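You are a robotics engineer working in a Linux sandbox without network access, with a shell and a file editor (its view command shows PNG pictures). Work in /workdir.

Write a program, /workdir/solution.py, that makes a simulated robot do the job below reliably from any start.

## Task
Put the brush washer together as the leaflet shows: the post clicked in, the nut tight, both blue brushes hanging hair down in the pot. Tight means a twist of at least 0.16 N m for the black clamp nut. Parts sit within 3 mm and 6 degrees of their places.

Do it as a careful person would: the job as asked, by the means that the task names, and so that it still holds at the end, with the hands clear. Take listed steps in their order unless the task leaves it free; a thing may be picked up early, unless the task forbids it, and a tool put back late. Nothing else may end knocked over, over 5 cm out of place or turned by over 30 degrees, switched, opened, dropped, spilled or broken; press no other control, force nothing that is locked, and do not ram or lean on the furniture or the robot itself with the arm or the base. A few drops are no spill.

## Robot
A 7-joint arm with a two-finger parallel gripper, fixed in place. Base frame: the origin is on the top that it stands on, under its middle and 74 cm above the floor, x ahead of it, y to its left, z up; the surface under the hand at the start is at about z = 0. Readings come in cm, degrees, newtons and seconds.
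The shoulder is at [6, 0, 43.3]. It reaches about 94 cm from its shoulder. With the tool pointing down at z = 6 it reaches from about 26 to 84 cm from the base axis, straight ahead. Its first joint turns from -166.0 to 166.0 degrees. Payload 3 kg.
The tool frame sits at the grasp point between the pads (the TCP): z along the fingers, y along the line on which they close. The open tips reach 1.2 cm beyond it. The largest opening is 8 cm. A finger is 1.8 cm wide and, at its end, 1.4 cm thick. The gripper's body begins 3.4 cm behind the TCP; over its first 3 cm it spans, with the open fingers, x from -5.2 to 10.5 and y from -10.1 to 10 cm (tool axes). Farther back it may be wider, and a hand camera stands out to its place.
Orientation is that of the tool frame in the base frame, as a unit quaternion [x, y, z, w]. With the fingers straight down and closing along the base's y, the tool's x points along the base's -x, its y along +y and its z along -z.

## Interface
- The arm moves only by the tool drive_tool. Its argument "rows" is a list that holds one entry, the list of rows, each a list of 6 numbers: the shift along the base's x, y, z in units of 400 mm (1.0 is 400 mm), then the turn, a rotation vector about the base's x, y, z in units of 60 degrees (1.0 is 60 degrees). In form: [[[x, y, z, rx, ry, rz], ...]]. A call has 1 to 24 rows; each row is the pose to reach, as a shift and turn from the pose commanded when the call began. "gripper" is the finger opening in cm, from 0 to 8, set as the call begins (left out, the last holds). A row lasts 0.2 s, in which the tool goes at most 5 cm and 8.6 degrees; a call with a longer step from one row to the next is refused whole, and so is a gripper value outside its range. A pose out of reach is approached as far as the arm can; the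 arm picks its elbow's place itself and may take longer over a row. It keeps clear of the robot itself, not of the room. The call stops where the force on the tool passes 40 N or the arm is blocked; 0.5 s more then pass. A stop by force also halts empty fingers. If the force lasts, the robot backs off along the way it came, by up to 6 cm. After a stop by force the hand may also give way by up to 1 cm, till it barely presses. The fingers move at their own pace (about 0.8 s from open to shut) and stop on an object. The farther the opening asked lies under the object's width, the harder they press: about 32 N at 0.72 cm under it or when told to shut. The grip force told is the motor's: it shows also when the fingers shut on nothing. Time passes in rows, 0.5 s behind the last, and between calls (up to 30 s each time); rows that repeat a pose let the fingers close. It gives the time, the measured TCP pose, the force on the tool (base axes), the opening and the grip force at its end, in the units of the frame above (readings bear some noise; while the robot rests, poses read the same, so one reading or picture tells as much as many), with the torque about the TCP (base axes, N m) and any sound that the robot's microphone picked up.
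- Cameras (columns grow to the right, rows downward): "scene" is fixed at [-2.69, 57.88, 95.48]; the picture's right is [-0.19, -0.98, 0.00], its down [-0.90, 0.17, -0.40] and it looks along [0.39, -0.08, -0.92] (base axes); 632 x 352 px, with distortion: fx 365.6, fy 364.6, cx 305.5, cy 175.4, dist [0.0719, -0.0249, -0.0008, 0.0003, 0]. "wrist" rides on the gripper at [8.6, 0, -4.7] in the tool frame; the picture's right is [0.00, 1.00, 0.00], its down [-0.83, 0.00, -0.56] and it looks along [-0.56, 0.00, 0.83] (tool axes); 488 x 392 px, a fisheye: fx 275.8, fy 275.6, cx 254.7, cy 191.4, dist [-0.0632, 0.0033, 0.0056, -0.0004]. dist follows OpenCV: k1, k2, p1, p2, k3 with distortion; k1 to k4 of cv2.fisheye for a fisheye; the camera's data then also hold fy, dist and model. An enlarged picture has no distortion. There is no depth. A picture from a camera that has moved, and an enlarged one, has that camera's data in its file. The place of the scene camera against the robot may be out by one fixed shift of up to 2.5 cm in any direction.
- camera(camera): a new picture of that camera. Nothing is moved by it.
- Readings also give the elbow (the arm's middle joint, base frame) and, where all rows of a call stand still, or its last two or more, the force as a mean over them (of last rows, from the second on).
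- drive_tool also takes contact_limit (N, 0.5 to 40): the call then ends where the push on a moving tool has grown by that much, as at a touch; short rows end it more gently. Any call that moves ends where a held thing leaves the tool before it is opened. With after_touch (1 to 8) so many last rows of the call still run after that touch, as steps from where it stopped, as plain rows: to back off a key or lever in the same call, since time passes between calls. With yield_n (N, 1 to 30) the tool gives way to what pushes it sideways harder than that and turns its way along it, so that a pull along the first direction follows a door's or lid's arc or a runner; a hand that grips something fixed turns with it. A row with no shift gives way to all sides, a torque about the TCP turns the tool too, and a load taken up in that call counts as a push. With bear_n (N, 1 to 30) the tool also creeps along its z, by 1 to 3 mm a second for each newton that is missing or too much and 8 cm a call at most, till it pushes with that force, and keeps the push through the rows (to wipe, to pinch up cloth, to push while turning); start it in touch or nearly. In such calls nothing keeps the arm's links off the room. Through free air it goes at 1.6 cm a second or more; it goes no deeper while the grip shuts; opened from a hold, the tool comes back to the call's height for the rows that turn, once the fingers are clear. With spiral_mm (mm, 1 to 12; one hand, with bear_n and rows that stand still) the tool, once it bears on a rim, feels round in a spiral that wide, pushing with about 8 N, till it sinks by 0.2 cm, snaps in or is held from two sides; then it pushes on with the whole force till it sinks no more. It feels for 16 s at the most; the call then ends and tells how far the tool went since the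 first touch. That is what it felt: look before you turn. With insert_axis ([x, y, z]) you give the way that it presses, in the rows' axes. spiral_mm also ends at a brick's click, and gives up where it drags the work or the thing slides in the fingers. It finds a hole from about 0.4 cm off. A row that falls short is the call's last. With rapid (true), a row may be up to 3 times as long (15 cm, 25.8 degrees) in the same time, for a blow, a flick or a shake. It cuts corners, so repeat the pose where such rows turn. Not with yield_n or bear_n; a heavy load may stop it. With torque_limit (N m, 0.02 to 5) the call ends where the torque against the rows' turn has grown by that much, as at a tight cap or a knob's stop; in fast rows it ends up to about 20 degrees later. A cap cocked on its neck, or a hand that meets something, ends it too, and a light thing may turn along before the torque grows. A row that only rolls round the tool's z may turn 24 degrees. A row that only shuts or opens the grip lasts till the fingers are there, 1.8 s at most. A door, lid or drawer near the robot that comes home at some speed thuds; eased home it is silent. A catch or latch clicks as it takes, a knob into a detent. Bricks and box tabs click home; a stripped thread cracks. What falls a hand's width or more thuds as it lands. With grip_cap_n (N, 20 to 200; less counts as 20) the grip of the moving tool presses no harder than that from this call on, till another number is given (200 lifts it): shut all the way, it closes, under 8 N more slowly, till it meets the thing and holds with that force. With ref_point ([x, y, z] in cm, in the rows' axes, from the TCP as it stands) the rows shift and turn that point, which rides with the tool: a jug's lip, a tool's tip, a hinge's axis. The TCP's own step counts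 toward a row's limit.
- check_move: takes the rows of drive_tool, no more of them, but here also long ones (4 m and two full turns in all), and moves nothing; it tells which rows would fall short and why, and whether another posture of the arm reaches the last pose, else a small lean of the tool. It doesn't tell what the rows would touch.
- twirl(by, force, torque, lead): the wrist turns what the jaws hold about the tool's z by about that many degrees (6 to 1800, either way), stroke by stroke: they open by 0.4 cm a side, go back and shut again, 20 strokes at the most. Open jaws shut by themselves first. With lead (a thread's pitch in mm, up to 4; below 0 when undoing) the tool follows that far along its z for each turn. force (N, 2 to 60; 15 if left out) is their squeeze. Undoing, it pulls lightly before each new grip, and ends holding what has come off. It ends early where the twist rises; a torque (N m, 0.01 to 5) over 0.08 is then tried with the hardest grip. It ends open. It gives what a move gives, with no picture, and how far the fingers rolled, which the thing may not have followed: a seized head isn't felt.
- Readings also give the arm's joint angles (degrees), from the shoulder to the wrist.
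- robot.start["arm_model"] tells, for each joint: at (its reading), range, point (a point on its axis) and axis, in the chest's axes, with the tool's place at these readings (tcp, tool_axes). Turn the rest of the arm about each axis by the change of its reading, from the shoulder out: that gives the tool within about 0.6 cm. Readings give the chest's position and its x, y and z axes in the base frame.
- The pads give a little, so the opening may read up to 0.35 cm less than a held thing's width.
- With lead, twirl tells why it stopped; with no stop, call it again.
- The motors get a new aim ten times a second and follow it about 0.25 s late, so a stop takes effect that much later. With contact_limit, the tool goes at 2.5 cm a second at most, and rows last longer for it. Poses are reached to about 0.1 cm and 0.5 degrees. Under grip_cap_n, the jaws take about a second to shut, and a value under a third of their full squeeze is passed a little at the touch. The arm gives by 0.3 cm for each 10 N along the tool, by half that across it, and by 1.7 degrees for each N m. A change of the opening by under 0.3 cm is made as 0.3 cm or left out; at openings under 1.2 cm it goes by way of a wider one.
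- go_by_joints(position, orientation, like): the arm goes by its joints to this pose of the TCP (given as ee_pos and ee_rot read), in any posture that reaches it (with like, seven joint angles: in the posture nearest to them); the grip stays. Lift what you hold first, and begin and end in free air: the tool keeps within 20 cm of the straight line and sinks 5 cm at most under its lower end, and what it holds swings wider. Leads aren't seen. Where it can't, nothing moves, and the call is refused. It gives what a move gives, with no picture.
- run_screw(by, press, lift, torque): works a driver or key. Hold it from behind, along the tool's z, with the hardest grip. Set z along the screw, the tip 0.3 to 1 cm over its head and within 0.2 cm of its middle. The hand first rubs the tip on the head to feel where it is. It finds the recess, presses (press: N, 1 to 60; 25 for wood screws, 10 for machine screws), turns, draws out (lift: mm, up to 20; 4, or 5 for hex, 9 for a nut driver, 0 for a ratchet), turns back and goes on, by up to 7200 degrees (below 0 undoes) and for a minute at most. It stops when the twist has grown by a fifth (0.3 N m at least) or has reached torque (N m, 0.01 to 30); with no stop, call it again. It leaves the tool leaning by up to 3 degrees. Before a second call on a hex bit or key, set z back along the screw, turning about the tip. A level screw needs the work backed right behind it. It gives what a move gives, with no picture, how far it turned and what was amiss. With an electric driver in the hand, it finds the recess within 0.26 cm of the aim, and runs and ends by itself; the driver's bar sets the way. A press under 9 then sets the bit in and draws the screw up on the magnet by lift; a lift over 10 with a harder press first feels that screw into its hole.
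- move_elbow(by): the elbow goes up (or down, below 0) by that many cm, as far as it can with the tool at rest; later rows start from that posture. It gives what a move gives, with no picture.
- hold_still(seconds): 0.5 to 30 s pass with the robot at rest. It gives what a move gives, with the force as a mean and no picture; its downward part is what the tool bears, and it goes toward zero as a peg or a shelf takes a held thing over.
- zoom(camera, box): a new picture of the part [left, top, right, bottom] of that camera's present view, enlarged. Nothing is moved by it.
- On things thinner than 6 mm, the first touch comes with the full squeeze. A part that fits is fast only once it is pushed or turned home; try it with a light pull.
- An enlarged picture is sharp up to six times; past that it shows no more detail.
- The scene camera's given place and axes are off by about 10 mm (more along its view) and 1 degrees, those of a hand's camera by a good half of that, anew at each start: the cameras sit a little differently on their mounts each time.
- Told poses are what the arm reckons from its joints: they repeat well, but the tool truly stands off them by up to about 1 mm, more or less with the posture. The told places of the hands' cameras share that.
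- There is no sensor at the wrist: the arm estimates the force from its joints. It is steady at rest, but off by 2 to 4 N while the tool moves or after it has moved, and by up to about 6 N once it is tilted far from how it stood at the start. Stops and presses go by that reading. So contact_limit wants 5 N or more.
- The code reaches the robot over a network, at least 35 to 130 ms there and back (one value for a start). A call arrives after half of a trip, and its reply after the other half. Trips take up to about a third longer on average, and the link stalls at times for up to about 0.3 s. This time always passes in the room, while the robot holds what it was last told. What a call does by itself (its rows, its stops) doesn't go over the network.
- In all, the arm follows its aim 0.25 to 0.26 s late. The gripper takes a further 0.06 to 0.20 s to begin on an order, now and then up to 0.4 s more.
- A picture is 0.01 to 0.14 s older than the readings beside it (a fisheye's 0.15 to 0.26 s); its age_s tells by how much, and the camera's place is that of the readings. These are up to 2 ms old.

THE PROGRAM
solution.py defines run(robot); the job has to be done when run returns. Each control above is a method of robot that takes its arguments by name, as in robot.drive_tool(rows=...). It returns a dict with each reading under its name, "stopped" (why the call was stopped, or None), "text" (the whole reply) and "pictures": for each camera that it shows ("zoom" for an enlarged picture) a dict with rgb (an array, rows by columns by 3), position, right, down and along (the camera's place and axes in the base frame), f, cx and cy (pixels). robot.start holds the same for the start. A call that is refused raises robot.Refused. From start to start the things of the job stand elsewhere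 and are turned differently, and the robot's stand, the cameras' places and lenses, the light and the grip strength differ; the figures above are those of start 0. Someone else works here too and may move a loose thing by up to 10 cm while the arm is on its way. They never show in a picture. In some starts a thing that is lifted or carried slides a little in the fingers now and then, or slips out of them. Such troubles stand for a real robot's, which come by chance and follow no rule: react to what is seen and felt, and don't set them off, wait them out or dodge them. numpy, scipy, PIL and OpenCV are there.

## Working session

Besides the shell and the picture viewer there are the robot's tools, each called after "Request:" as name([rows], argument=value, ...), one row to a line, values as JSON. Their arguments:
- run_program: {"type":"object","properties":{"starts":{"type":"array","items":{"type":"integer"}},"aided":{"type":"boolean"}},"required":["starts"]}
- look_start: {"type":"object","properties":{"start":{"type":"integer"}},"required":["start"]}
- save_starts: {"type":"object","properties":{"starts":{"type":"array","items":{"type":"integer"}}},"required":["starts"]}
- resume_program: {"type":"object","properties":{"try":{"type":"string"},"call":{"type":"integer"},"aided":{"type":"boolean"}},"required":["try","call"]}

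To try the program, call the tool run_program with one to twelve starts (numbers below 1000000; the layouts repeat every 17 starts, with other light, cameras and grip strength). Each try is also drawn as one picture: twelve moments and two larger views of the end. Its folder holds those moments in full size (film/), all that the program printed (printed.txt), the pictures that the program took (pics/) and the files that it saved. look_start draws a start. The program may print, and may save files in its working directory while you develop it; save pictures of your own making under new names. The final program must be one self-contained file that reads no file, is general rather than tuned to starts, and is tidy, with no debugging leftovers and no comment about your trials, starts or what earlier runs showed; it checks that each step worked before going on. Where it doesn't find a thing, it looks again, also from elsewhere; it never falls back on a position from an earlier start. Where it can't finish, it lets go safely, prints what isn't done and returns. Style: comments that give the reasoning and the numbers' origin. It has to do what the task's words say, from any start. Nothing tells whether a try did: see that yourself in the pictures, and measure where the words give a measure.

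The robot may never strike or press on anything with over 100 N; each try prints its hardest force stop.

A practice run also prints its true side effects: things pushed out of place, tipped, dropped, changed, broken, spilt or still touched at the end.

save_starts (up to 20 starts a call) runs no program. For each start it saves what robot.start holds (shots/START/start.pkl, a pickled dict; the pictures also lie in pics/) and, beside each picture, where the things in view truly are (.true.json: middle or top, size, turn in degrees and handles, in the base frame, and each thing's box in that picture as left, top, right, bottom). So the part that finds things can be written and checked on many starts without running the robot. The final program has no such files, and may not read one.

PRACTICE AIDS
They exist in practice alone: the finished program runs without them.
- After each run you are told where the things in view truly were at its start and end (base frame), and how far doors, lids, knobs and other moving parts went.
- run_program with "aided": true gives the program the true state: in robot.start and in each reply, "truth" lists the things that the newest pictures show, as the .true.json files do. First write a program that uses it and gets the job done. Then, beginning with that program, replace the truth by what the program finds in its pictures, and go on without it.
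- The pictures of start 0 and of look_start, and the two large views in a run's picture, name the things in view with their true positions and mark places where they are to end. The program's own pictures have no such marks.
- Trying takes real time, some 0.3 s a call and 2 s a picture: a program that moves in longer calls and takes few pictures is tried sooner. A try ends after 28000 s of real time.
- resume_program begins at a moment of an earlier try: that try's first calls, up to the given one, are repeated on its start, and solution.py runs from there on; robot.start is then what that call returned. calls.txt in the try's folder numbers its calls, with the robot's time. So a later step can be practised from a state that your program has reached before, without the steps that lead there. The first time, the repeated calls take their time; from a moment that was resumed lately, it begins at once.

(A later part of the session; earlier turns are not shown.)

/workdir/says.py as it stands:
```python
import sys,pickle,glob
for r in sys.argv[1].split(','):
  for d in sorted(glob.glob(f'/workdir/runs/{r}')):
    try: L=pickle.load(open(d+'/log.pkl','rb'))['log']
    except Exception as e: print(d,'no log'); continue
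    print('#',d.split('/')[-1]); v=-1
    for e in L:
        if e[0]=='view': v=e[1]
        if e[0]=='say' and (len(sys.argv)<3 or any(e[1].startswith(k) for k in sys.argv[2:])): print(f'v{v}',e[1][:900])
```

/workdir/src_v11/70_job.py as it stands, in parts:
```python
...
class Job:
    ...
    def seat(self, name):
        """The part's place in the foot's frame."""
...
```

View /workdir/tmp/m715a.png

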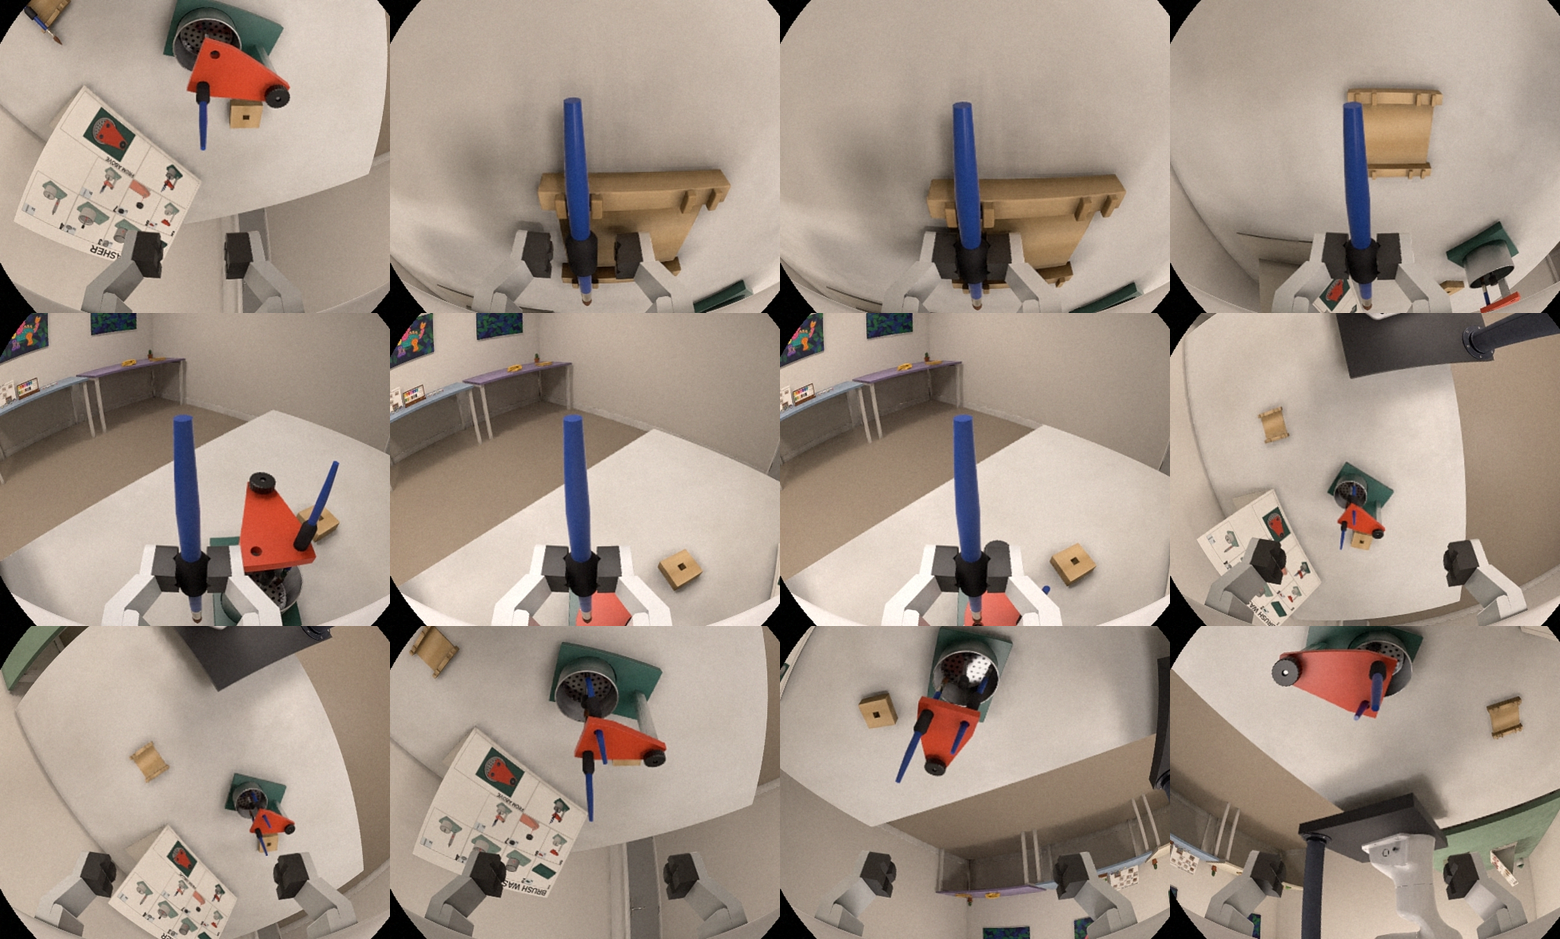

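View /workdir/tmp/m715b.png

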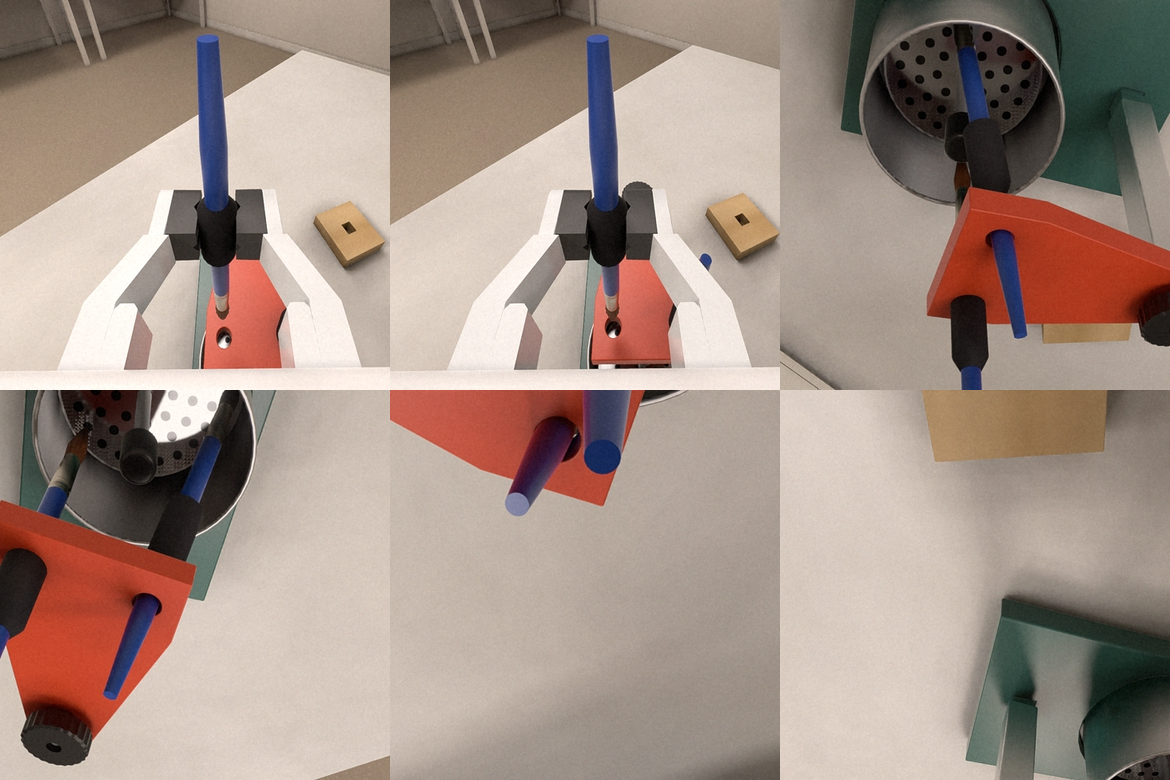

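```bash
cd /workdir; cat > solution.py <<'E'
def run(robot):
    print({k:v for k,v in robot.start.items() if k not in ('pictures','arm_model')})
E
sed -n 1,225p src/10_parts.py | grep -n -i -B1 -A8 "brush\|HOLES\|HANGER_TOP" | head -120
```

```text
106-#   post    origin at the shoulder that sits on the foot
107:#   hanger  origin under its square hole, x towards the brush holes
108:#   brush   origin at the collar's face that rests on the hanger
109-#   page    origin at the middle of its lower edge, y up the page
110-
111-FOOT_TOP, SOCKET_X, RECESS_X, RECESS_FLOOR = 1.8, -5.49, 2.5, 1.0
112-POT_FLOOR = 0.4
113-POST_SHOULDER, POST_TOP, POST_BOTTOM, BLOCK_TOP = 10.0, 12.0, -1.4, 2.0
114:HANGER_TOP, HOLES = 1.0, ((8.0, -2.0), (8.0, 2.0))
115-NUT_BOSS, NUT_TOP, PITCH = 0.45, 1.3, 0.1
116:BRUSH_ON_REST, REST_FLOOR = 1.6, 0.4
117-
118-SOLIDS = {
119-    "foot": [box(7.8, 5.2, 0, FOOT_TOP, "green"), rim(4.3, FOOT_TOP, x=RECESS_X),
120-             box(0.71, 0.71, FOOT_TOP, FOOT_TOP, x=SOCKET_X)],
121-    "pot": [Cup(4.2, 0.04, 6.04, "grey"), rim(4.09, 6.04), rim(4.09, POT_FLOOR)],
122-    "sieve": [Rod(3.05, 0.1, 1.0), Rod(3.6, 1.0, 1.35), rim(3.48, 1.4), Rod(0.3, 1.4, 5.37, to=0.3), rim(0.47, 5.37),
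123-              Rod(0.47, 5.37, 5.57, to=0.7), Rod(0.7, 5.57, 7.05, to=0.7), rim(0.64, 7.13, "black")],
124-    "post": [box(0.6, 0.6, POST_BOTTOM, 0), box(0.8, 0.8, 0, POST_SHOULDER, "grey"),
--
127-    "hanger": [Prism([(-1.3, -1.3), (6.5, -3.2), (9.4, -3.2), (9.4, 3.2), (6.5, 3.2), (-1.3, 1.3)],
128:                     0, HANGER_TOP, "red"), box(0.53, 0.53, HANGER_TOP, HANGER_TOP),
129:               *(rim(0.48, HANGER_TOP, x=x, y=y) for x, y in HOLES)],
130-    "nut": [Rod(0.7, 0, NUT_BOSS), rim(1.38, NUT_BOSS), Rod(1.38, NUT_BOSS, NUT_TOP, to=1.33),
131-            rim(1.33, NUT_TOP, "black"), rim(0.32, NUT_TOP)],
132:    "brush": [Rod(0.375, -3.8, 0, "blue"), rim(0.685, 0), Rod(0.685, 0, 2.3, "black", to=0.685),
133-              Rod(0.685, 2.3, 3.0, to=0.42), rim(0.42, 3.0), Rod(0.375, 3.0, 4.9, "blue", to=0.375),
134-              Rod(0.375, 4.9, 8.37, "blue", to=0.205), rim(0.205, 8.37), Rod(0.315, -6.0, -3.8, to=0.375),
135-              rim(0.315, -6.0), Rod(0.36, -6.75, -6.0, "brown", to=0.315), Rod(0.03, -8.45, -6.75, "brown", to=0.36)],
136-    "rest": [box(3.9, 4.3, 0, REST_FLOOR), box(3.9, 0.5, 0, 1.3, y=-3.8), box(3.9, 0.5, 0, 1.3, y=3.8)],
137-    # The clear edges of a finger's black pad, in the tool's axes from the middle of its face.
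138-    "pad": [Lines([(0.87, 0.2, 0.86), (0.87, 0.93, 0.86)], [(0.87, 0.93, 0.86), (0.87, 0.94, -0.7)],
139-                  [(0.67, 0.785, -0.7), (-0.74, 0.785, -0.7)], [(-0.74, 0.1, -0.7), (-0.74, 0.73, -0.7)])],
140-    # The plate that the robot is bolted to, above the table; the arm's base and trunk; the camera's pole.
--
162-        "hanger": shift(SOCKET_X, 0, FOOT_TOP + POST_SHOULDER),
163:        "nut": shift(SOCKET_X, 0, FOOT_TOP + POST_SHOULDER + HANGER_TOP)}
164-
165-ROUND = ("pot", "sieve", "nut")
166-SUPPORTS = ("foot", "block", "pot")      # a fallen part may come to lie on these
167:ON_REST = shift(z=BRUSH_ON_REST) @ turn(x=90)
168-# The tilts at which each part can lie on the table, the handiest first.
169:TILTS = {"pot": (0, 90), "sieve": (0, 117), "post": (90,), "hanger": (0,), "nut": (0, 90, 180), "brush": (90,)}
170-
171-
172-def kind(name):
173:    """'brush 1' and 'brush 2' are both of the kind 'brush'."""
174-    return name.split()[0]
175-
176-
177-def bodies(name):
178-    """The solids of a thing, without the rims drawn on them."""
179-    return [solid for solid in SOLIDS[kind(name)] if solid.top > solid.bottom]
180-
181-
```

Request:
resume_program(try="runs/051_start715", call=421, aided=true)

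```text
start 715: the program ran to its end; ended at 667 s after 0 calls; force stops 1, the hardest at 100 N; side effects: bw brush1 is still touched; picture: runs/052_start715/film.png
truly, at the start (base frame, cm): brush washer foot middle [19.8, 51.2, 0.9], turned -47.0 degrees; steel rinsing pot middle [21.5, 33.5, 3.0], turned -10.0 degrees; rinsing sieve middle [26.9, 22.1, 3.5], turned -123.0 degrees; red brush hanger middle [14.8, 79.9, 0.5], turned -98.0 degrees; blue wash brush middle [36.8, 27.8, 1.6], turned 0.0 degrees; blue wash brush middle [41.6, 27.9, 1.6], turned 0.0 degrees; square washer post middle [23.2, 68.0, 7.3], turned -117.0 degrees; black clamp nut middle [31.9, 69.7, 0.7], turned 61.0 degrees; small peg block middle [23.2, 68.0, 1.0], turned -117.0 degrees; double brush rest middle [39.2, 27.2, 0.8], turned -90.0 degrees
truly, at the end (base frame, cm): brush washer foot middle [19.6, 51.2, 0.9], turned -45.0 degrees; steel rinsing pot middle [21.5, 49.3, 4.0], turned 12.0 degrees; rinsing sieve middle [21.7, 49.5, 4.9], turned -75.0 degrees; red brush hanger middle [18.8, 53.9, 13.2], turned -47.0 degrees; blue wash brush middle [23.0, 52.6, 13.9], turned 18.0 degrees; blue wash brush middle [20.0, 48.4, 9.8], turned 41.0 degrees; square washer post middle [15.9, 56.1, 7.8], turned -136.0 degrees; black clamp nut middle [16.1, 57.1, 14.0], turned 112.0 degrees; small peg block middle [23.2, 68.0, 1.0], turned -117.0 degrees; leaflet middle [54.6, 66.7, 13.3], turned -88.0 degrees
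chest position: [0.01, -0.0, 43.3]\nchest axes: [[1.0, 0.0001, 0.0], [-0.0001, 1.0, 0.0], [0.0, 0.0, 1.0]]\nheard: pop, thud\nstops so far: 1, the hardest at 100 N\nstopped in row 14: the force on the tool passed its limit at 100 N (the readings are from after the stop); the commanded pose is now the measured one", 'clock': 666.6, 'ee_pos': [20.4, 48.19, 15.55], 'ee_rot': [-0.283, -0.626, -0.3, 0.662], 'wrist_force': [-1.0, 1.0, 6.2], 'moment': [-0.61, -0.25, -0.11], 'width': 0.0, 'gripper_force': 25.2, 'joint angles': [40.4, 45.2, 8.2, 126.9, 94.5, 86.8, 7.5], 'elbow': [26.69, 19.12, 59.8], "joints allow a turn about the tool's z of": [110.0, -210.0], 'chest position': [0.01, -0.0, 43.3], 'chest axes': [[1.0, 0.0001, 0.0], [-0.0001, 1.0, 0.0], [0.0, 0.0, 1.0]], 'heard': 'pop, thud', 'stops so far': '1, the hardest at 100 N', 'stopped in row 14': 'the force on the tool passed its limit at 100 N (the readings are from after the stop); the commanded pose is now the measured one', 'truth': [{'name': 'brush washer foot', 'centre': [19.6, 51.2, 0.9], 'size': [15.6, 10.4, 1.8], 'yaw': -45.0, 'tilt': 0, 'foot_top_z': [0.0, 1.8]}, {'name': 'steel rinsing pot', 'centre': [21.5, 49.3, 4.0], 'size': [8.4, 8.4, 6.0], 'yaw': 12.0, 'tilt': 0, 'foot_top_z': [1.0, 7.0]}, {'name': 'rinsing sieve', 'centre': [21.7, 49.5, 4.9], 'size': [7.2, 7.2, 7.0], 'yaw': -75.0, 'tilt': 0, 'foot_top_z': [1.4, 8.4]}, {'name': 'red brush hanger', 'centre': [18.8, 54.0, 13.3], 'size': [10.7, 6.4, 1.0], 'yaw': -47.0, 'tilt': 9, 'foot_top_z': [11.9, 14.6]}, {'name': 'blue wash brush', 'centre': [23.1, 52.5, 13.9], 'size': [1.4, 1.4, 16.8], 'yaw': 19.0, 'tilt': 14, 'foot_top_z': [5.5, 22.3]}, {'name': 'blue wash brush', 'centre': [20.0, 48.4, 9.8], 'size': [1.4, 1.4, 16.8], 'yaw': 41.0, 'tilt': 18, 'foot_top_z':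 [1.5, 18.1]}, {'name': 'square washer post', 'centre': [15.9, 56.1, 7.8], 'size': [1.6, 1.6, 13.4], 'yaw': -136.0, 'tilt': 9, 'foot_top_z': [1.0, 14.6]}, {'name': 'black clamp nut', 'centre': [16.1, 57.1, 14.0], 'size': [2.8, 2.8, 1.3], 'yaw': 112.0, 'tilt': 9, 'foot_top_z': [13.1, 15.0]}, {'name': 'small peg block', 'centre': [23.2, 68.0, 1.0], 'size': [6.0, 6.0, 2.0], 'yaw': -117.0, 'tilt': 0, 'foot_top_z': [0.0, 2.0]}, {'name': 'double brush rest', 'centre': [39.2, 27.2, 0.8], 'size': [8.6, 7.8, 1.6], 'yaw': -90.0, 'tilt': 0, 'foot_top_z': [0.0, 1.6]}, {'name': 'leaflet', 'centre': [54.6, 66.7, 13.3], 'size': [42.0, 19.3, 26.5], 'yaw': -88.0, 'tilt': 0, 'foot_top_z': [0.0, 26.5]}]}
```

```bash
cd /workdir; cat > solution.py <<'E'
import numpy as np
def show(tag,o):
    t=[(x['name'][:9],x['centre'],x['tilt']) for x in o.get('truth',[]) if x['name'].split()[-1] in('brush','hanger')]
    print(tag,o['clock'],o['ee_pos'],o['ee_rot'],o.get('mean force',o['wrist_force']),o['moment'],o['width'],o['gripper_force'],o.get('heard'),o['stopped'],t)
def run(robot):
    show('start',{**robot.start,'stopped':None})
    for i in range(5):
        o=robot.drive_tool(rows=[[[0,0,-0.149*k/40,0,0,0] for k in (1,2,2,2)]],contact_limit=7); show(i,o)
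    for i in range(16):
        o=robot.drive_tool(rows=[[[0,0,-0.05/40,0,0,0]]*4]); show(i,o)
        if o['stopped']: break
E
ls -d runs/*start600*; cat runs/033_start600/printed.txt; python says.py '033_start600' == lower miss askew setback hold | tail -40
```

```text
runs/033_start600
runs/034_start600
runs/035_start600
runs/036_start600
runs/037_start600
runs/038_start600
runs/039_start600
runs/040_start600
runs/041_start600
runs/042_start600
runs/043_start600
runs/044_start600
runs/045_start600
runs/046_start600
runs/049_start600
Setback: the hanger did not go into its place.
Setback: the nut is not between the fingers.
Setback: the brush 1 does not sit as it should.
Setback: the brush 1 did not go into its place.
Setback: the brush 1 did not go into its place.
Setback: the brush 1 did not go into its place.
Setback: the brush 1 did not go into its place.
Setback: the brush 2 was not found.
Setback: the hand met something on its way to the brush 2.
Setback: the hand met something on its way to the brush 2.
Setback: the hand met something on its way to the brush 2.
Setback: the hand met something on its way to the brush 2.
The brush washer is put together.
/workdir/runs/033_start600 no log
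```

Request:
resume_program(try="runs/051_start715", call=420, aided=true)

```text
start 715: the program ran to its end; ended at 692 s after 21 calls; force stops 0; side effects: bw brush1 is still touched; picture: runs/053_start715/film.png
truly, at the start (base frame, cm): brush washer foot middle [19.8, 51.2, 0.9], turned -47.0 degrees; steel rinsing pot middle [21.5, 33.5, 3.0], turned -10.0 degrees; rinsing sieve middle [26.9, 22.1, 3.5], turned -123.0 degrees; red brush hanger middle [14.8, 79.9, 0.5], turned -98.0 degrees; blue wash brush middle [36.8, 27.8, 1.6], turned 0.0 degrees; blue wash brush middle [41.6, 27.9, 1.6], turned 0.0 degrees; square washer post middle [23.2, 68.0, 7.3], turned -117.0 degrees; black clamp nut middle [31.9, 69.7, 0.7], turned 61.0 degrees; small peg block middle [23.2, 68.0, 1.0], turned -117.0 degrees; double brush rest middle [39.2, 27.2, 0.8], turned -90.0 degrees
truly, at the end (base frame, cm): brush washer foot middle [19.8, 51.2, 0.9], turned -47.0 degrees; steel rinsing pot middle [21.5, 49.5, 4.0], turned 4.0 degrees; rinsing sieve middle [21.5, 49.4, 4.9], turned -109.0 degrees; red brush hanger middle [18.8, 52.2, 12.3], turned -48.0 degrees; blue wash brush middle [22.9, 50.7, 12.8], turned 125.0 degrees; blue wash brush middle [19.9, 48.1, 12.8], turned 133.0 degrees; square washer post middle [16.0, 55.2, 7.1], turned -137.0 degrees; black clamp nut middle [16.0, 55.2, 13.5], turned 58.0 degrees; small peg block middle [23.2, 68.0, 1.0], turned -117.0 degrees; leaflet middle [54.6, 66.7, 13.3], turned -88.0 degrees
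[18.8, 52.2, 12.3], 0), ('blue wash', [22.9, 50.7, 12.8], 0), ('blue wash', [19.9, 48.0, 12.8], 0)]
6 679.9 [20.06, 47.86, 14.41] [0.285, 0.647, 0.285, -0.647] [-1.66, -0.21, 11.12] [-0.61, -0.2, -0.1] 1.25 32.0 None None [('red brush', [18.8, 52.2, 12.3], 0), ('blue wash', [22.9, 50.7, 12.8], 0), ('blue wash', [19.9, 48.0, 12.8], 0)]
7 681.2 [20.06, 47.87, 14.41] [-0.285, -0.647, -0.285, 0.647] [-1.64, -0.13, 11.06] [-0.6, -0.19, -0.1] 1.25 32.3 None None [('red brush', [18.8, 52.2, 12.3], 0), ('blue wash', [22.9, 50.7, 12.8], 0), ('blue wash', [19.9, 48.0, 12.8], 0)]
8 682.6 [20.05, 47.88, 14.38] [0.285, 0.647, 0.285, -0.647] [-1.89, -1.24, 14.51] [-0.63, -0.21, -0.1] 1.25 32.0 None None [('red brush', [18.8, 52.2, 12.3], 0), ('blue wash', [22.9, 50.7, 12.8], 0), ('blue wash', [19.9, 48.0, 12.8], 0)]
9 684.0 [20.05, 47.89, 14.38] [-0.285, -0.647, -0.285, 0.647] [-1.82, -1.15, 14.41] [-0.63, -0.22, -0.08] 1.25 31.9 None None [('red brush', [18.8, 52.2, 12.3], 0), ('blue wash', [22.9, 50.7, 12.8], 0), ('blue wash', [19.9, 48.0, 12.8], 0)]
10 685.3 [20.04, 47.88, 14.38] [0.285, 0.647, 0.285, -0.647] [-0.71, -0.1, 17.11] [-0.65, -0.21, -0.09] 1.25 31.9 None None [('red brush', [18.8, 52.2, 12.3], 0), ('blue wash', [22.9, 50.7, 12.8], 0), ('blue wash', [19.9, 48.0, 12.8], 0)]
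11 686.8 [20.04, 47.89, 14.38] [-0.285, -0.647, -0.286, 0.647] [-0.71, -0.04, 17.05] [-0.64, -0.22, -0.09] 1.25 31.9 None None [('red brush', [18.8, 52.2, 12.3], 0), ('blue wash', [22.9, 50.7, 12.8], 0), ('blue wash', [19.9, 48.0, 12.8], 0)]
12 688.1 [20.04, 47.89, 14.38] [-0.285, -0.647, -0.286, 0.647] [-0.79, -0.89, 20.35] [-0.67, -0.21, -0.1] 1.25 32.1 None None [('red brush', [18.8, 52.2, 12.3], 0), ('blue wash', [22.9, 50.7, 12.8], 0), ('blue wash', [19.9, 48.0, 12.8], 0)]
13 689.5 [20.05, 47.89, 14.38] [-0.285, -0.647, -0.286, 0.647] [-0.76, -0.82, 20.31] [-0.67, -0.21, -0.1] 1.25 31.9 None None [('red brush', [18.8, 52.2, 12.3], 0), ('blue wash', [22.9, 50.7, 12.8], 0), ('blue wash', [19.9, 48.0, 12.8], 0)]
14 690.9 [20.05, 47.89, 14.37] [-0.284, -0.646, -0.286, 0.648] [-0.94, -1.82, 23.54] [-0.67, -0.22, -0.1] 1.25 32.2 None None [('red brush', [18.8, 52.2, 12.3], 0), ('blue wash', [22.9, 50.7, 12.8], 0), ('blue wash', [19.9, 48.1, 12.8], 0)]
15 692.2 [20.05, 47.9, 14.37] [-0.284, -0.646, -0.286, 0.648] [-0.93, -1.74, 23.48] [-0.66, -0.22, -0.08] 1.25 31.9 None None [('red brush', [18.8, 52.2, 12.3], 0), ('blue wash', [22.9, 50.7, 12.8], 0), ('blue wash', [19.9, 48.1, 12.8], 0)]
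```

```bash
cd /workdir; cut -c1-170 runs/053_start715/printed.txt; cat > solution.py <<'E'
import numpy as np
def show(tag,o):
    t=[(x['centre'],x['tilt']) for x in o.get('truth',[]) if x['name'].split()[-1] in('brush','hanger')]
    print(tag,o['clock'],o['ee_pos'],o.get('mean force',o['wrist_force']),o['width'],o.get('heard'),(o['stopped'] or '')[:40],t)
def run(robot):
    rng=np.random.default_rng(1)
    z0=robot.start['ee_pos'][2]; print(z0); cur=np.zeros(3)
    for i in range(40):
        o=robot.drive_tool(rows=[[[0,0,-0.149*k/40,0,0,0] for k in range(1,16)]],contact_limit=7); show(i,o)
        if o['width']<1 or o.get('heard'): break
        up=z0-o['ee_pos'][2] if o['stopped'] else 15*.149
        o=robot.drive_tool(rows=[[[0,0,(up+rng.uniform(-.07,.07))*k/40/4,0,0,0] for k in range(1,5)]])
        if o['width']<1 or o.get('heard'): show('up',o); break
E
cat runs/033_start600/calls.txt | sed -n 330,420p | tr '\n' ';'
```

```text
start 663.3 [20.05, 47.82, 16.05] [0.286, 0.647, 0.286, -0.647] [-1.8, 2.4, 5.2] [-0.8, -0.37, 0.14] 1.25 32.2 None None [('red brush', [18.7, 52.2, 12.3], 0), ('blue was
0 664.7 [20.07, 47.85, 15.76] [0.286, 0.647, 0.286, -0.647] [-3.19, 2.7, 5.61] [-0.91, -0.41, -0.15] 1.25 31.9 None None [('red brush', [18.7, 52.2, 12.3], 0), ('blue was
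1 666.0 [20.05, 47.82, 15.45] [0.286, 0.647, 0.286, -0.647] [-1.95, 1.17, 3.72] [-0.58, -0.18, -0.08] 1.25 31.4 None None [('red brush', [18.7, 52.2, 12.3], 0), ('blue wa
2 667.6 [20.05, 47.86, 15.18] [0.286, 0.647, 0.286, -0.647] [-2.49, 2.94, 3.57] [-0.75, -0.23, 0.01] 1.25 32.0 None None [('red brush', [18.7, 52.2, 12.3], 0), ('blue was
3 668.9 [20.05, 47.88, 14.88] [-0.286, -0.647, -0.286, 0.647] [-2.17, 3.13, 3.54] [-0.7, -0.3, 0.02] 1.25 32.1 None None [('red brush', [18.7, 52.2, 12.3], 0), ('blue was
4 670.3 [20.04, 47.86, 14.54] [-0.286, -0.647, -0.286, 0.647] [-1.44, 2.9, 2.67] [-0.63, -0.16, 0.14] 1.25 32.0 None None [('red brush', [18.7, 52.2, 12.3], 0), ('blue wa
0 671.6 [20.05, 47.86, 14.55] [0.286, 0.647, 0.286, -0.647] [-1.44, 2.89, 2.68] [-0.65, -0.16, 0.13] 1.25 31.6 None None [('red brush', [18.7, 52.2, 12.3], 0), ('blue was
1 673.1 [20.05, 47.84, 14.46] [-0.286, -0.647, -0.286, 0.647] [-1.54, 1.92, 2.6] [-0.57, -0.25, 0.13] 1.25 32.1 None None [('red brush', [18.7, 52.2, 12.3], 0), ('blue wa
2 674.4 [20.05, 47.84, 14.46] [0.286, 0.647, 0.286, -0.647] [-1.56, 1.92, 2.59] [-0.56, -0.24, 0.12] 1.25 31.8 None None [('red brush', [18.7, 52.2, 12.3], 0), ('blue was
3 675.8 [20.06, 47.85, 14.41] [-0.285, -0.647, -0.285, 0.647] [-1.47, 1.37, 6.16] [-0.59, -0.2, -0.12] 1.25 32.0 None None [('red brush', [18.8, 52.2, 12.3], 0), ('blue w
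4 677.1 [20.06, 47.85, 14.41] [0.285, 0.647, 0.285, -0.647] [-1.41, 1.41, 6.3] [-0.59, -0.21, -0.1] 1.25 31.9 None None [('red brush', [18.8, 52.2, 12.3], 0), ('blue wash
5 678.5 [20.06, 47.86, 14.41] [-0.285, -0.647, -0.285, 0.647] [-1.46, 0.64, 7.92] [-0.59, -0.2, -0.11] 1.25 31.4 None None [('red brush', [18.8, 52.2, 12.3], 0), ('blue w
6 679.9 [20.06, 47.86, 14.41] [0.285, 0.647, 0.285, -0.647] [-1.66, -0.21, 11.12] [-0.61, -0.2, -0.1] 1.25 32.0 None None [('red brush', [18.8, 52.2, 12.3], 0), ('blue wa
7 681.2 [20.06, 47.87, 14.41] [-0.285, -0.647, -0.285, 0.647] [-1.64, -0.13, 11.06] [-0.6, -0.19, -0.1] 1.25 32.3 None None [('red brush', [18.8, 52.2, 12.3], 0), ('blue 
8 682.6 [20.05, 47.88, 14.38] [0.285, 0.647, 0.285, -0.647] [-1.89, -1.24, 14.51] [-0.63, -0.21, -0.1] 1.25 32.0 None None [('red brush', [18.8, 52.2, 12.3], 0), ('blue w
9 684.0 [20.05, 47.89, 14.38] [-0.285, -0.647, -0.285, 0.647] [-1.82, -1.15, 14.41] [-0.63, -0.22, -0.08] 1.25 31.9 None None [('red brush', [18.8, 52.2, 12.3], 0), ('blu
10 685.3 [20.04, 47.88, 14.38] [0.285, 0.647, 0.285, -0.647] [-0.71, -0.1, 17.11] [-0.65, -0.21, -0.09] 1.25 31.9 None None [('red brush', [18.8, 52.2, 12.3], 0), ('blue 
11 686.8 [20.04, 47.89, 14.38] [-0.285, -0.647, -0.286, 0.647] [-0.71, -0.04, 17.05] [-0.64, -0.22, -0.09] 1.25 31.9 None None [('red brush', [18.8, 52.2, 12.3], 0), ('bl
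12 688.1 [20.04, 47.89, 14.38] [-0.285, -0.647, -0.286, 0.647] [-0.79, -0.89, 20.35] [-0.67, -0.21, -0.1] 1.25 32.1 None None [('red brush', [18.8, 52.2, 12.3], 0), ('blu
13 689.5 [20.05, 47.89, 14.38] [-0.285, -0.647, -0.286, 0.647] [-0.76, -0.82, 20.31] [-0.67, -0.21, -0.1] 1.25 31.9 None None [('red brush', [18.8, 52.2, 12.3], 0), ('blu
14 690.9 [20.05, 47.89, 14.37] [-0.284, -0.646, -0.286, 0.648] [-0.94, -1.82, 23.54] [-0.67, -0.22, -0.1] 1.25 32.2 None None [('red brush', [18.8, 52.2, 12.3], 0), ('blu
15 692.2 [20.05, 47.9, 14.37] [-0.284, -0.646, -0.286, 0.648] [-0.93, -1.74, 23.48] [-0.66, -0.22, -0.08] 1.25 31.9 None None [('red brush', [18.8, 52.2, 12.3], 0), ('blu
330 464.6 s drive_tool;331 465.9 s hold_still;332 466.0 s camera;333 466.1 s zoom;334 468.0 s drive_tool;335 469.1 s hold_still;336 469.2 s camera;337 469.3 s zoom;338 470.8 s go_by_joints;339 472.7 s go_by_joints;340 473.9 s hold_still;341 473.9 s camera;342 474.1 s zoom;343 474.2 s zoom;344 476.6 s drive_tool;345 477.7 s hold_still;346 477.8 s camera;347 477.9 s zoom;348 478.1 s zoom;349 479.8 s drive_tool;350 481.5 s drive_tool;351 543.8 s twirl;352 544.6 s drive_tool;353 606.6 s twirl;354 607.5 s drive_tool;355 643.6 s twirl;356 644.6 s drive_tool;357 646.6 s drive_tool;358 648.3 s go_by_joints;359 649.4 s hold_still;360 649.5 s camera;361 649.6 s zoom;362 652.0 s go_by_joints;363 654.2 s go_by_joints;364 655.3 s hold_still;365 655.4 s camera;366 655.5 s zoom;367 657.9 s go_by_joints;368 659.0 s hold_still;369 659.1 s camera;370 659.2 s zoom;371 662.2 s go_by_joints;372 663.3 s hold_still;373 663.4 s camera;374 663.5 s zoom;375 665.9 s go_by_joints;376 667.0 s hold_still;377 667.1 s camera;378 667.2 s zoom;379 669.5 s go_by_joints;380 671.7 s go_by_joints;381 672.8 s hold_still;382 672.9 s camera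;383 673.1 s zoom;384 675.5 s drive_tool;385 677.2 s go_by_joints;386 678.9 s go_by_joints;387 680.6 s go_by_joints;388 681.7 s hold_still;389 681.8 s camera;390 681.9 s zoom;391 684.2 s drive_tool;392 687.2 s drive_tool;393 688.3 s hold_still;394 688.4 s camera;395 690.0 s drive_tool;396 691.0 s drive_tool;397 692.1 s hold_still;398 692.2 s camera;399 695.9 s drive_tool;400 697.0 s hold_still;401 697.1 s camera;402 700.4 s go_by_joints;403 702.6 s go_by_joints;404 704.9 s go_by_joints;405 706.0 s hold_still;406 706.1 s camera;407 706.2 s zoom;408 707.6 s go_by_joints;409 708.8 s hold_still;410 708.9 s camera;411 717.9 s drive_tool;412 719.0 s hold_still;413 719.1 s camera;414 727.8 s drive_tool;415 733.2 s drive_tool;416 738.6 s drive_tool;417 741.9 s drive_tool;418 743.0 s hold_still;419 743.1 s camera;420 748.6 s zoom;
```

Request:
resume_program(try="runs/051_start715", call=420, aided=true)

```text
start 715: the program ran to its end; ended at 849 s after 80 calls; force stops 0; side effects: bw brush1 is still touched; picture: runs/054_start715/film.png
truly, at the start (base frame, cm): brush washer foot middle [19.8, 51.2, 0.9], turned -47.0 degrees; steel rinsing pot middle [21.5, 33.5, 3.0], turned -10.0 degrees; rinsing sieve middle [26.9, 22.1, 3.5], turned -123.0 degrees; red brush hanger middle [14.8, 79.9, 0.5], turned -98.0 degrees; blue wash brush middle [36.8, 27.8, 1.6], turned 0.0 degrees; blue wash brush middle [41.6, 27.9, 1.6], turned 0.0 degrees; square washer post middle [23.2, 68.0, 7.3], turned -117.0 degrees; black clamp nut middle [31.9, 69.7, 0.7], turned 61.0 degrees; small peg block middle [23.2, 68.0, 1.0], turned -117.0 degrees; double brush rest middle [39.2, 27.2, 0.8], turned -90.0 degrees
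truly, at the end (base frame, cm): brush washer foot middle [19.8, 51.2, 0.9], turned -47.0 degrees; steel rinsing pot middle [21.5, 49.5, 4.0], turned 4.0 degrees; rinsing sieve middle [21.6, 49.4, 4.9], turned -109.0 degrees; red brush hanger middle [18.8, 52.2, 12.3], turned -48.0 degrees; blue wash brush middle [22.9, 50.8, 12.8], turned 147.0 degrees; blue wash brush middle [19.9, 48.0, 14.5], turned 134.0 degrees; square washer post middle [16.1, 55.2, 7.1], turned -137.0 degrees; black clamp nut middle [16.1, 55.2, 13.5], turned 57.0 degrees; small peg block middle [23.2, 68.0, 1.0], turned -117.0 degrees; leaflet middle [54.6, 66.7, 13.3], turned -88.0 degrees
3], 0), ([22.9, 50.8, 12.8], 0), ([19.8, 48.0, 12.8], 1)]
26 788.0 [20.0, 47.85, 14.41] [0.1, 3.5, 5.7] 1.25 None stopped in row 14: the force on the tool [([18.8, 52.2, 12.3], 0), ([22.9, 50.8, 12.8], 0), ([19.8, 48.0, 12.8], 1)]
27 792.6 [20.02, 47.84, 14.4] [-2.6, 2.0, 4.9] 1.25 None stopped in row 13: the force on the tool [([18.8, 52.2, 12.3], 0), ([22.9, 50.8, 12.8], 0), ([19.8, 48.0, 12.8], 1)]
28 797.0 [20.06, 47.86, 14.42] [-1.2, 1.6, 5.2] 1.25 None stopped in row 12: the force on the tool [([18.8, 52.2, 12.3], 0), ([22.9, 50.8, 12.8], 0), ([19.9, 48.0, 12.8], 1)]
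29 801.5 [20.05, 47.87, 14.42] [-0.9, 2.1, 4.7] 1.25 None stopped in row 13: the force on the tool [([18.8, 52.2, 12.3], 0), ([22.9, 50.8, 12.8], 0), ([19.9, 48.0, 12.8], 1)]
30 806.1 [20.01, 47.81, 14.41] [-0.5, 2.8, 5.5] 1.25 None stopped in row 13: the force on the tool [([18.8, 52.2, 12.3], 0), ([22.9, 50.8, 12.8], 0), ([19.8, 48.0, 12.8], 1)]
31 810.8 [20.03, 47.89, 14.42] [-2.0, 2.8, 5.2] 1.25 None stopped in row 13: the force on the tool [([18.8, 52.2, 12.3], 0), ([22.9, 50.8, 12.8], 0), ([19.9, 48.0, 12.8], 1)]
32 815.3 [20.0, 47.86, 14.42] [-1.4, 2.5, 4.9] 1.25 None stopped in row 13: the force on the tool [([18.8, 52.2, 12.3], 0), ([22.9, 50.8, 12.8], 0), ([19.8, 48.0, 12.8], 1)]
33 820.0 [20.0, 47.88, 14.41] [-1.3, 1.5, 4.5] 1.25 None stopped in row 14: the force on the tool [([18.8, 52.2, 12.3], 0), ([22.9, 50.8, 12.8], 0), ([19.8, 48.0, 12.8], 1)]
34 824.7 [20.0, 47.84, 14.4] [-1.1, 3.5, 6.3] 1.25 None stopped in row 14: the force on the tool [([18.8, 52.2, 12.3], 0), ([22.9, 50.8, 12.8], 0), ([19.8, 48.0, 12.8], 1)]
35 829.3 [20.01, 47.85, 14.41] [-0.6, 2.1, 5.0] 1.25 None stopped in row 14: the force on the tool [([18.8, 52.2, 12.3], 0), ([22.9, 50.8, 12.8], 0), ([19.9, 48.0, 12.8], 1)]
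36 833.8 [20.05, 47.85, 14.41] [0.3, 1.6, 5.3] 1.25 None stopped in row 13: the force on the tool [([18.8, 52.2, 12.3], 0), ([22.9, 50.8, 12.8], 0), ([19.9, 48.0, 12.8], 1)]
37 838.6 [20.05, 47.83, 14.41] [-1.4, 3.0, 5.3] 1.25 None stopped in row 14: the force on the tool [([18.8, 52.2, 12.3], 0), ([22.9, 50.8, 12.8], 0), ([19.9, 48.0, 12.8], 1)]
38 843.2 [20.03, 47.89, 14.39] [-1.9, 1.6, 5.4] 1.25 None stopped in row 13: the force on the tool [([18.8, 52.2, 12.3], 0), ([22.9, 50.8, 12.8], 0), ([19.9, 48.0, 12.8], 1)]
39 848.0 [20.04, 47.88, 14.41] [-0.2, 2.1, 4.9] 1.25 None stopped in row 15: the force on the tool [([18.8, 52.2, 12.3], 0), ([22.9, 50.8, 12.8], 0), ([19.9, 48.0, 12.8], 1)]
```

```bash
cd /workdir; for r in 034 035 036 037 038 039 040; do echo "== $r"; head -3 runs/${r}_start600/calls.txt | tr '\n' ';'; wc -l < runs/${r}_start600/calls.txt; tail -2 runs/${r}_start600/calls.txt| tr '\n' ';'; echo; head -c 700 runs/${r}_start600/printed.txt; echo; done; sed -n 418,432p runs/033_start600/calls.txt | tr '\n' ';'
cat > solution.py <<'E'
def run(robot):
    o=robot.start
    print({k:v for k,v in o.items() if k not in ('pictures','arm_model','truth','text','joint angles','elbow','chest position','chest axes')})
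    print([(x['name'],x['centre'],x['yaw'],x['tilt']) for x in o['truth']])
E
```

```text
== 034
1 1.9 s drive_tool;2 3.4 s go_by_joints;3 4.5 s hold_still;441
440 712.4 s go_by_joints;441 714.9 s go_by_joints;
The brush washer is put together.

== 035
1 1.9 s drive_tool;2 3.4 s go_by_joints;3 4.5 s hold_still;257
256 338.4 s zoom;257 338.5 s camera;
brush washer foot [48.1, 22.4, 0.9] -139.0 0
red brush hanger [49.2, 23.4, 12.0] -139.0 5
blue wash brush [35.7, 3.2, 1.6] -27.0 90
blue wash brush [39.9, 1.0, 1.6] -27.0 90
square washer post [52.2, 26.1, 7.1] -139.0 0
black clamp nut [61.5, 15.9, 0.7] 106.0 0

== 036
1 1.9 s drive_tool;2 3.4 s go_by_joints;3 4.5 s hold_still;437
436 767.9 s zoom;437 768.0 s camera;
brush washer foot [48.2, 22.2, 0.9] -141.0 0
red brush hanger [49.6, 22.8, 12.3] -136.0 0
blue wash brush [48.2, 18.6, 12.8] -103.0 0
blue wash brush [39.9, 1.0, 1.6] -28.0 90
square washer post [52.5, 25.6, 7.1] -141.0 0
black clamp nut [52.5, 25.6, 13.5] 138.0 0

== 037
1 1.9 s drive_tool;2 3.4 s go_by_joints;3 4.5 s hold_still;356
355 643.6 s twirl;356 643.7 s camera;
{'stopped': 'the twist at the wrist rose to the torque asked for', 'ee_pos': [52.21, 26.08, 14.48], 'wrist_force': [-0.3, -0.1, -0.3], 'moment': [0.11, -0.08, -0.25], 'width': 4.16, 'fingers rolled': 267.0}
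brush washer foot [48.1, 22.4, 0.9] -139.0 0
red brush hanger [49.2, 23.4, 12.3] -140.0 0
black clamp nut [52.3, 26.1, 13.5] 132.0 0

== 038
1 1.9 s drive_tool;2 3.4 s go_by_joints;3 4.5 s hold_still;418
417 741.9 s drive_tool;418 742.0 s camera;
{'stopped': "stopped in row 13: the force on the tool changed by as much as was asked; the commanded pose now lies on the row's line, as far along as the tool got", 'ee_pos': [47.81, 19.09, 14.55], 'wrist_force': [1.1, -1.2, 0.7], 'moment': [0.41, -0.16, -0.04], 'width': 1.27}
brush washer foot [48.1, 22.4, 0.9] -139.0 0
red brush hanger [49.2, 23.4, 12.3] -140.0 0
black clamp nut [52.3, 26.1, 13.5] 132.0 0

== 039
1 1.9 s drive_tool;2 3.4 s go_by_joints;3 4.5 s hold_still;423
422 751.7 s drive_tool;423 751.9 s camera;
{'stopped': None, 'ee_pos': [53.31, 12.64, 17.34], 'ee_rot': [0.736, -0.339, -0.533, -0.244], 'wrist_force': [1.2, 1.1, -2.4], 'moment': [0.35, 0.06, -0.08], 'width': 2.96, 'joint angles': [-4.8, 45.7, 2.4, 102.1, 42.7, 94.0, -156.0], 'heard': 'thud'}
brush washer foot [48.2, 22.2, 0.9] -141.0 0
red brush hanger [49.6, 22.8, 12.3] -136.0 0
black clamp nut [52.5, 25.6, 13.5] 138.0 0

== 040
1 1.9 s drive_tool;2 3.4 s go_by_joints;3 4.5 s hold_still;424
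423 751.6 s hold_still;424 751.7 s camera;
clock: 749.9
ee_pos: [47.8, 19.09, 14.54]
ee_rot: [0.736, -0.339, -0.533, -0.245]
wrist_force: [1.2, -1.0, -0.3]
mean force: [1.27, -0.99, -0.2]
moment: [0.42, -0.17, -0.04]
width: 2.96
gripper_force: 0.1
joint angles: [0.2, 43.4, 4.8, 112.9, 48.0, 84.6, -159.1]
elbow: [33.68, 0.78, 60.6]
joints allow a turn about the tool's z of: [290.0, -100.0]
chest position: [0.0, -0.01, 43.31]
chest axes: [[1.0, 0.0, 0.0], [0.0, 1.0, 0.0], [0.0, 0.0, 1.0]]
None
2.96 0.0 [47.8, 19.09, 14.54]
brush washer foot [48.2, 22.2, 0.9] -141.0 0
red brush hanger [49.6, 22.8, 12.3] -136.0 0
blue wash brush [48.2, 18.6, 12.8] -103.0 0
blue wash brush [39.9, 1.0, 1.6] -28.0 90
black clamp nut [52.5, 25.6, 13.5] 138.0
418 743.0 s hold_still;419 743.1 s camera;420 748.6 s zoom;421 749.9 s drive_tool;422 751.7 s drive_tool;423 754.0 s go_by_joints;424 755.2 s hold_still;425 755.3 s camera;426 755.4 s zoom;427 758.0 s go_by_joints;428 759.1 s hold_still;429 759.2 s camera;430 759.4 s zoom;431 761.9 s go_by_joints;432 764.2 s go_by_joints;
```

Request:
resume_program(try="runs/033_start600", call=417, aided=true)

```text
start 600: the program ran to its end; ended at 742 s after 0 calls; force stops 0; side effects: bw brush0 is still touched; picture: runs/055_start600/film.png
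truly, at the start (base frame, cm): brush washer foot middle [48.1, 22.4, 0.9], turned -139.0 degrees; steel rinsing pot middle [30.7, 17.1, 3.0], turned 61.0 degrees; rinsing sieve middle [49.5, -10.6, 3.5], turned 56.0 degrees; red brush hanger middle [64.0, 35.6, 0.5], turned -145.0 degrees; blue wash brush middle [35.7, 3.2, 1.6], turned -27.0 degrees; blue wash brush middle [39.9, 1.0, 1.6], turned -27.0 degrees; square washer post middle [39.6, 35.2, 7.3], turned -142.0 degrees; black clamp nut middle [61.5, 15.9, 0.7], turned 106.0 degrees; small peg block middle [39.6, 35.2, 1.0], turned -142.0 degrees; double brush rest middle [37.5, 1.6, 0.8], turned -118.0 degrees; leaflet middle [87.1, 32.8, 13.3], turned -136.0 degrees
truly, at the end (base frame, cm): brush washer foot middle [48.1, 22.4, 0.9], turned -139.0 degrees; steel rinsing pot middle [46.2, 20.9, 4.0], turned 101.0 degrees; rinsing sieve middle [46.3, 20.9, 4.9], turned 96.0 degrees; red brush hanger middle [49.2, 23.4, 12.3], turned -140.0 degrees; blue wash brush middle [47.5, 19.4, 12.8], turned 131.0 degrees; blue wash brush middle [39.9, 1.0, 1.6], turned -28.0 degrees; square washer post middle [52.3, 26.1, 7.1], turned -139.0 degrees; black clamp nut middle [52.3, 26.1, 13.5], turned 132.0 degrees; small peg block middle [39.6, 35.2, 1.0], turned -142.0 degrees; double brush rest middle [37.5, 1.6, 0.8], turned -118.0 degrees; leaflet middle [87.1, 32.8, 13.3], turned -136.0 degrees
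{'stopped': "stopped in row 13: the force on the tool changed by as much as was asked; the commanded pose now lies on the row's line, as far along as the tool got", 'clock': 741.9, 'ee_pos': [47.81, 19.09, 14.55], 'ee_rot': [0.736, -0.339, -0.533, -0.245], 'wrist_force': [1.1, -1.2, 0.7], 'moment': [0.41, -0.16, -0.04], 'width': 1.27, 'gripper_force': 38.9, "joints allow a turn about the tool's z of": [290.0, -100.0], 'stopped in row 13': "the force on the tool changed by as much as was asked; the commanded pose now lies on the row's line, as far along as the tool got"}
[('brush washer foot', [48.1, 22.4, 0.9], -139.0, 0), ('steel rinsing pot', [46.2, 20.9, 4.0], 101.0, 0), ('rinsing sieve', [46.3, 20.9, 4.9], 96.0, 0), ('red brush hanger', [49.2, 23.4, 12.3], -140.0, 0), ('blue wash brush', [47.5, 19.4, 12.8], 131.0, 2), ('blue wash brush', [39.9, 1.0, 1.6], -28.0, 90), ('square washer post', [52.3, 26.1, 7.1], -139.0, 0), ('black clamp nut', [52.3, 26.1, 13.5], 132.0, 0), ('small peg block', [39.6, 35.2, 1.0], -142.0, 0), ('double brush rest', [37.5, 1.6, 0.8], -118.0, 0), ('leaflet', [87.1, 32.8, 13.3], -136.0, 0)]
```

```bash
cd /workdir; cat > tmp/cycle.py <<'E'
import numpy as np, time
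MODE='@MODE@'; N=@N@; SEED=@SEED@
def state(o): return {x['name']:(np.array(x['centre']),x['yaw'],x['tilt']) for x in o['truth'] if x['name'].split()[-1] in('foot','hanger','pot','sieve')}
def run(robot):
    rng=np.random.default_rng(SEED); ref=[state(robot.start)]; events=[]; p0=np.array(robot.start['ee_pos']); last=[robot.start]
    def chk(i,tag,o):
        s=state(o); last[0]=o
        d=max([np.linalg.norm(s[k][0]-ref[0][k][0]) for k in s if k in ref[0]] or [0])
        big=o['stopped'] and 'as much as was asked' not in o['stopped']
        if o.get('heard') or d>0.19 or big:
            print('EVENT',i,tag,o['clock'],o['ee_pos'],o['wrist_force'],o['width'],o.get('heard'),o['stopped'],round(d,2),[(x['centre'],x['yaw'],x['tilt']) for x in o['truth'] if x['name'].split()[-1] in('brush','hanger')])
            events.append(tag)
        ref[0]=s; return o
    def mv(i,tag,d,n,rest=0,**kw): return chk(i,tag,robot.drive_tool(rows=[[[*(np.array(d)*min(k,n)/n/40),0,0,0] for k in range(1,n+1+rest)]],**kw))
    o=mv(0,'first',(0,0,-2.24),15,contact_limit=7); seat=np.array(o['ee_pos']); print('seat',seat)
    o=mv(0,'up',(0,0,1.0),3,rest=1)
    for i in range(N):
        if events and (last[0]['width']<1.1 or len(events)>3): break
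        j=np.r_[rng.uniform(-.06,.06,2),0]; here=np.array(last[0]['ee_pos'])
        mv(i,'aim',(seat+j-here)*(1,1,0),1)
        if MODE=='press':
            mv(i,'touch',(0,0,seat[2]-.6-here[2]),11,contact_limit=7)
            chk(i,'rest',robot.hold_still(seconds=3))
        else:
            mv(i,'lower',(0,0,seat[2]+rng.uniform(.1,.35)-here[2]),5,rest=1,contact_limit=7)
            chk(i,'rest',robot.hold_still(seconds=1))
        here=np.array(last[0]['ee_pos'])
        mv(i,'open',(0,0,0),1,rest=6,gripper=3.0)
        mv(i,'back',seat-np.array(last[0]['ee_pos']),1,rest=1)
        mv(i,'regrip',(0,0,0),1,gripper=0)
        mv(i,'up',(0,0,1.0),3)
    print('cycles',i+1,'events',events,last[0]['clock'])
E
sed 's/@MODE@/press/;s/@N@/120/;s/@SEED@/1/' tmp/cycle.py > solution.py
```

```text
(no output)
```

Request:
resume_program(try="runs/051_start715", call=420, aided=true)

```text
start 715: the program ran to its end; ended at 668 s after 2 calls; force stops 1, the hardest at 1081 N; side effects: bw foot on the floor; bw sieve on the floor; bw post on the floor; bw arm on the floor; bw brush0 on the floor; bw brush1 on the floor; picture: runs/056_start715/film.png
truly, at the start (base frame, cm): brush washer foot middle [19.8, 51.2, 0.9], turned -47.0 degrees; steel rinsing pot middle [21.5, 33.5, 3.0], turned -10.0 degrees; rinsing sieve middle [26.9, 22.1, 3.5], turned -123.0 degrees; red brush hanger middle [14.8, 79.9, 0.5], turned -98.0 degrees; blue wash brush middle [36.8, 27.8, 1.6], turned 0.0 degrees; blue wash brush middle [41.6, 27.9, 1.6], turned 0.0 degrees; square washer post middle [23.2, 68.0, 7.3], turned -117.0 degrees; black clamp nut middle [31.9, 69.7, 0.7], turned 61.0 degrees; small peg block middle [23.2, 68.0, 1.0], turned -117.0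 degrees; double brush rest middle [39.2, 27.2, 0.8], turned -90.0 degrees
truly, at the end (base frame, cm): steel rinsing pot middle [-192.2, 5.6, -64.3], turned -98.0 degrees; small peg block middle [23.2, 68.0, 1.0], turned -117.0 degrees
EVENT 0 first 666.8 [20.07, 48.39, 34.92] [-4.6, 2.1, 7.8] 0.0 thud, thud, thud, thud stopped in row 13: the force on the tool passed its limit at 1081 N (the readings are from after the stop); the commanded pose is now the measured one 309.29 [([10.1, 128.0, -13.6], 17.0, 73), ([46.7, -57.4, 100.0], -18.0, 125), ([10.0, 126.5, -72.5], 107.0, 96)]
seat [20.07 48.39 34.92]
EVENT 0 up 668.1 [20.18, 48.29, 35.95] [-3.7, 0.7, 2.7] 0.0 thud, thud, thud, thud None 389.45 [([69.5, 147.6, -73.5], 88.0, 180), ([-57.7, -172.6, -72.1], -101.0, 78), ([15.9, 107.8, -73.3], 107.0, 90)]
cycles 1 events ['first', 'up'] 668.1
```

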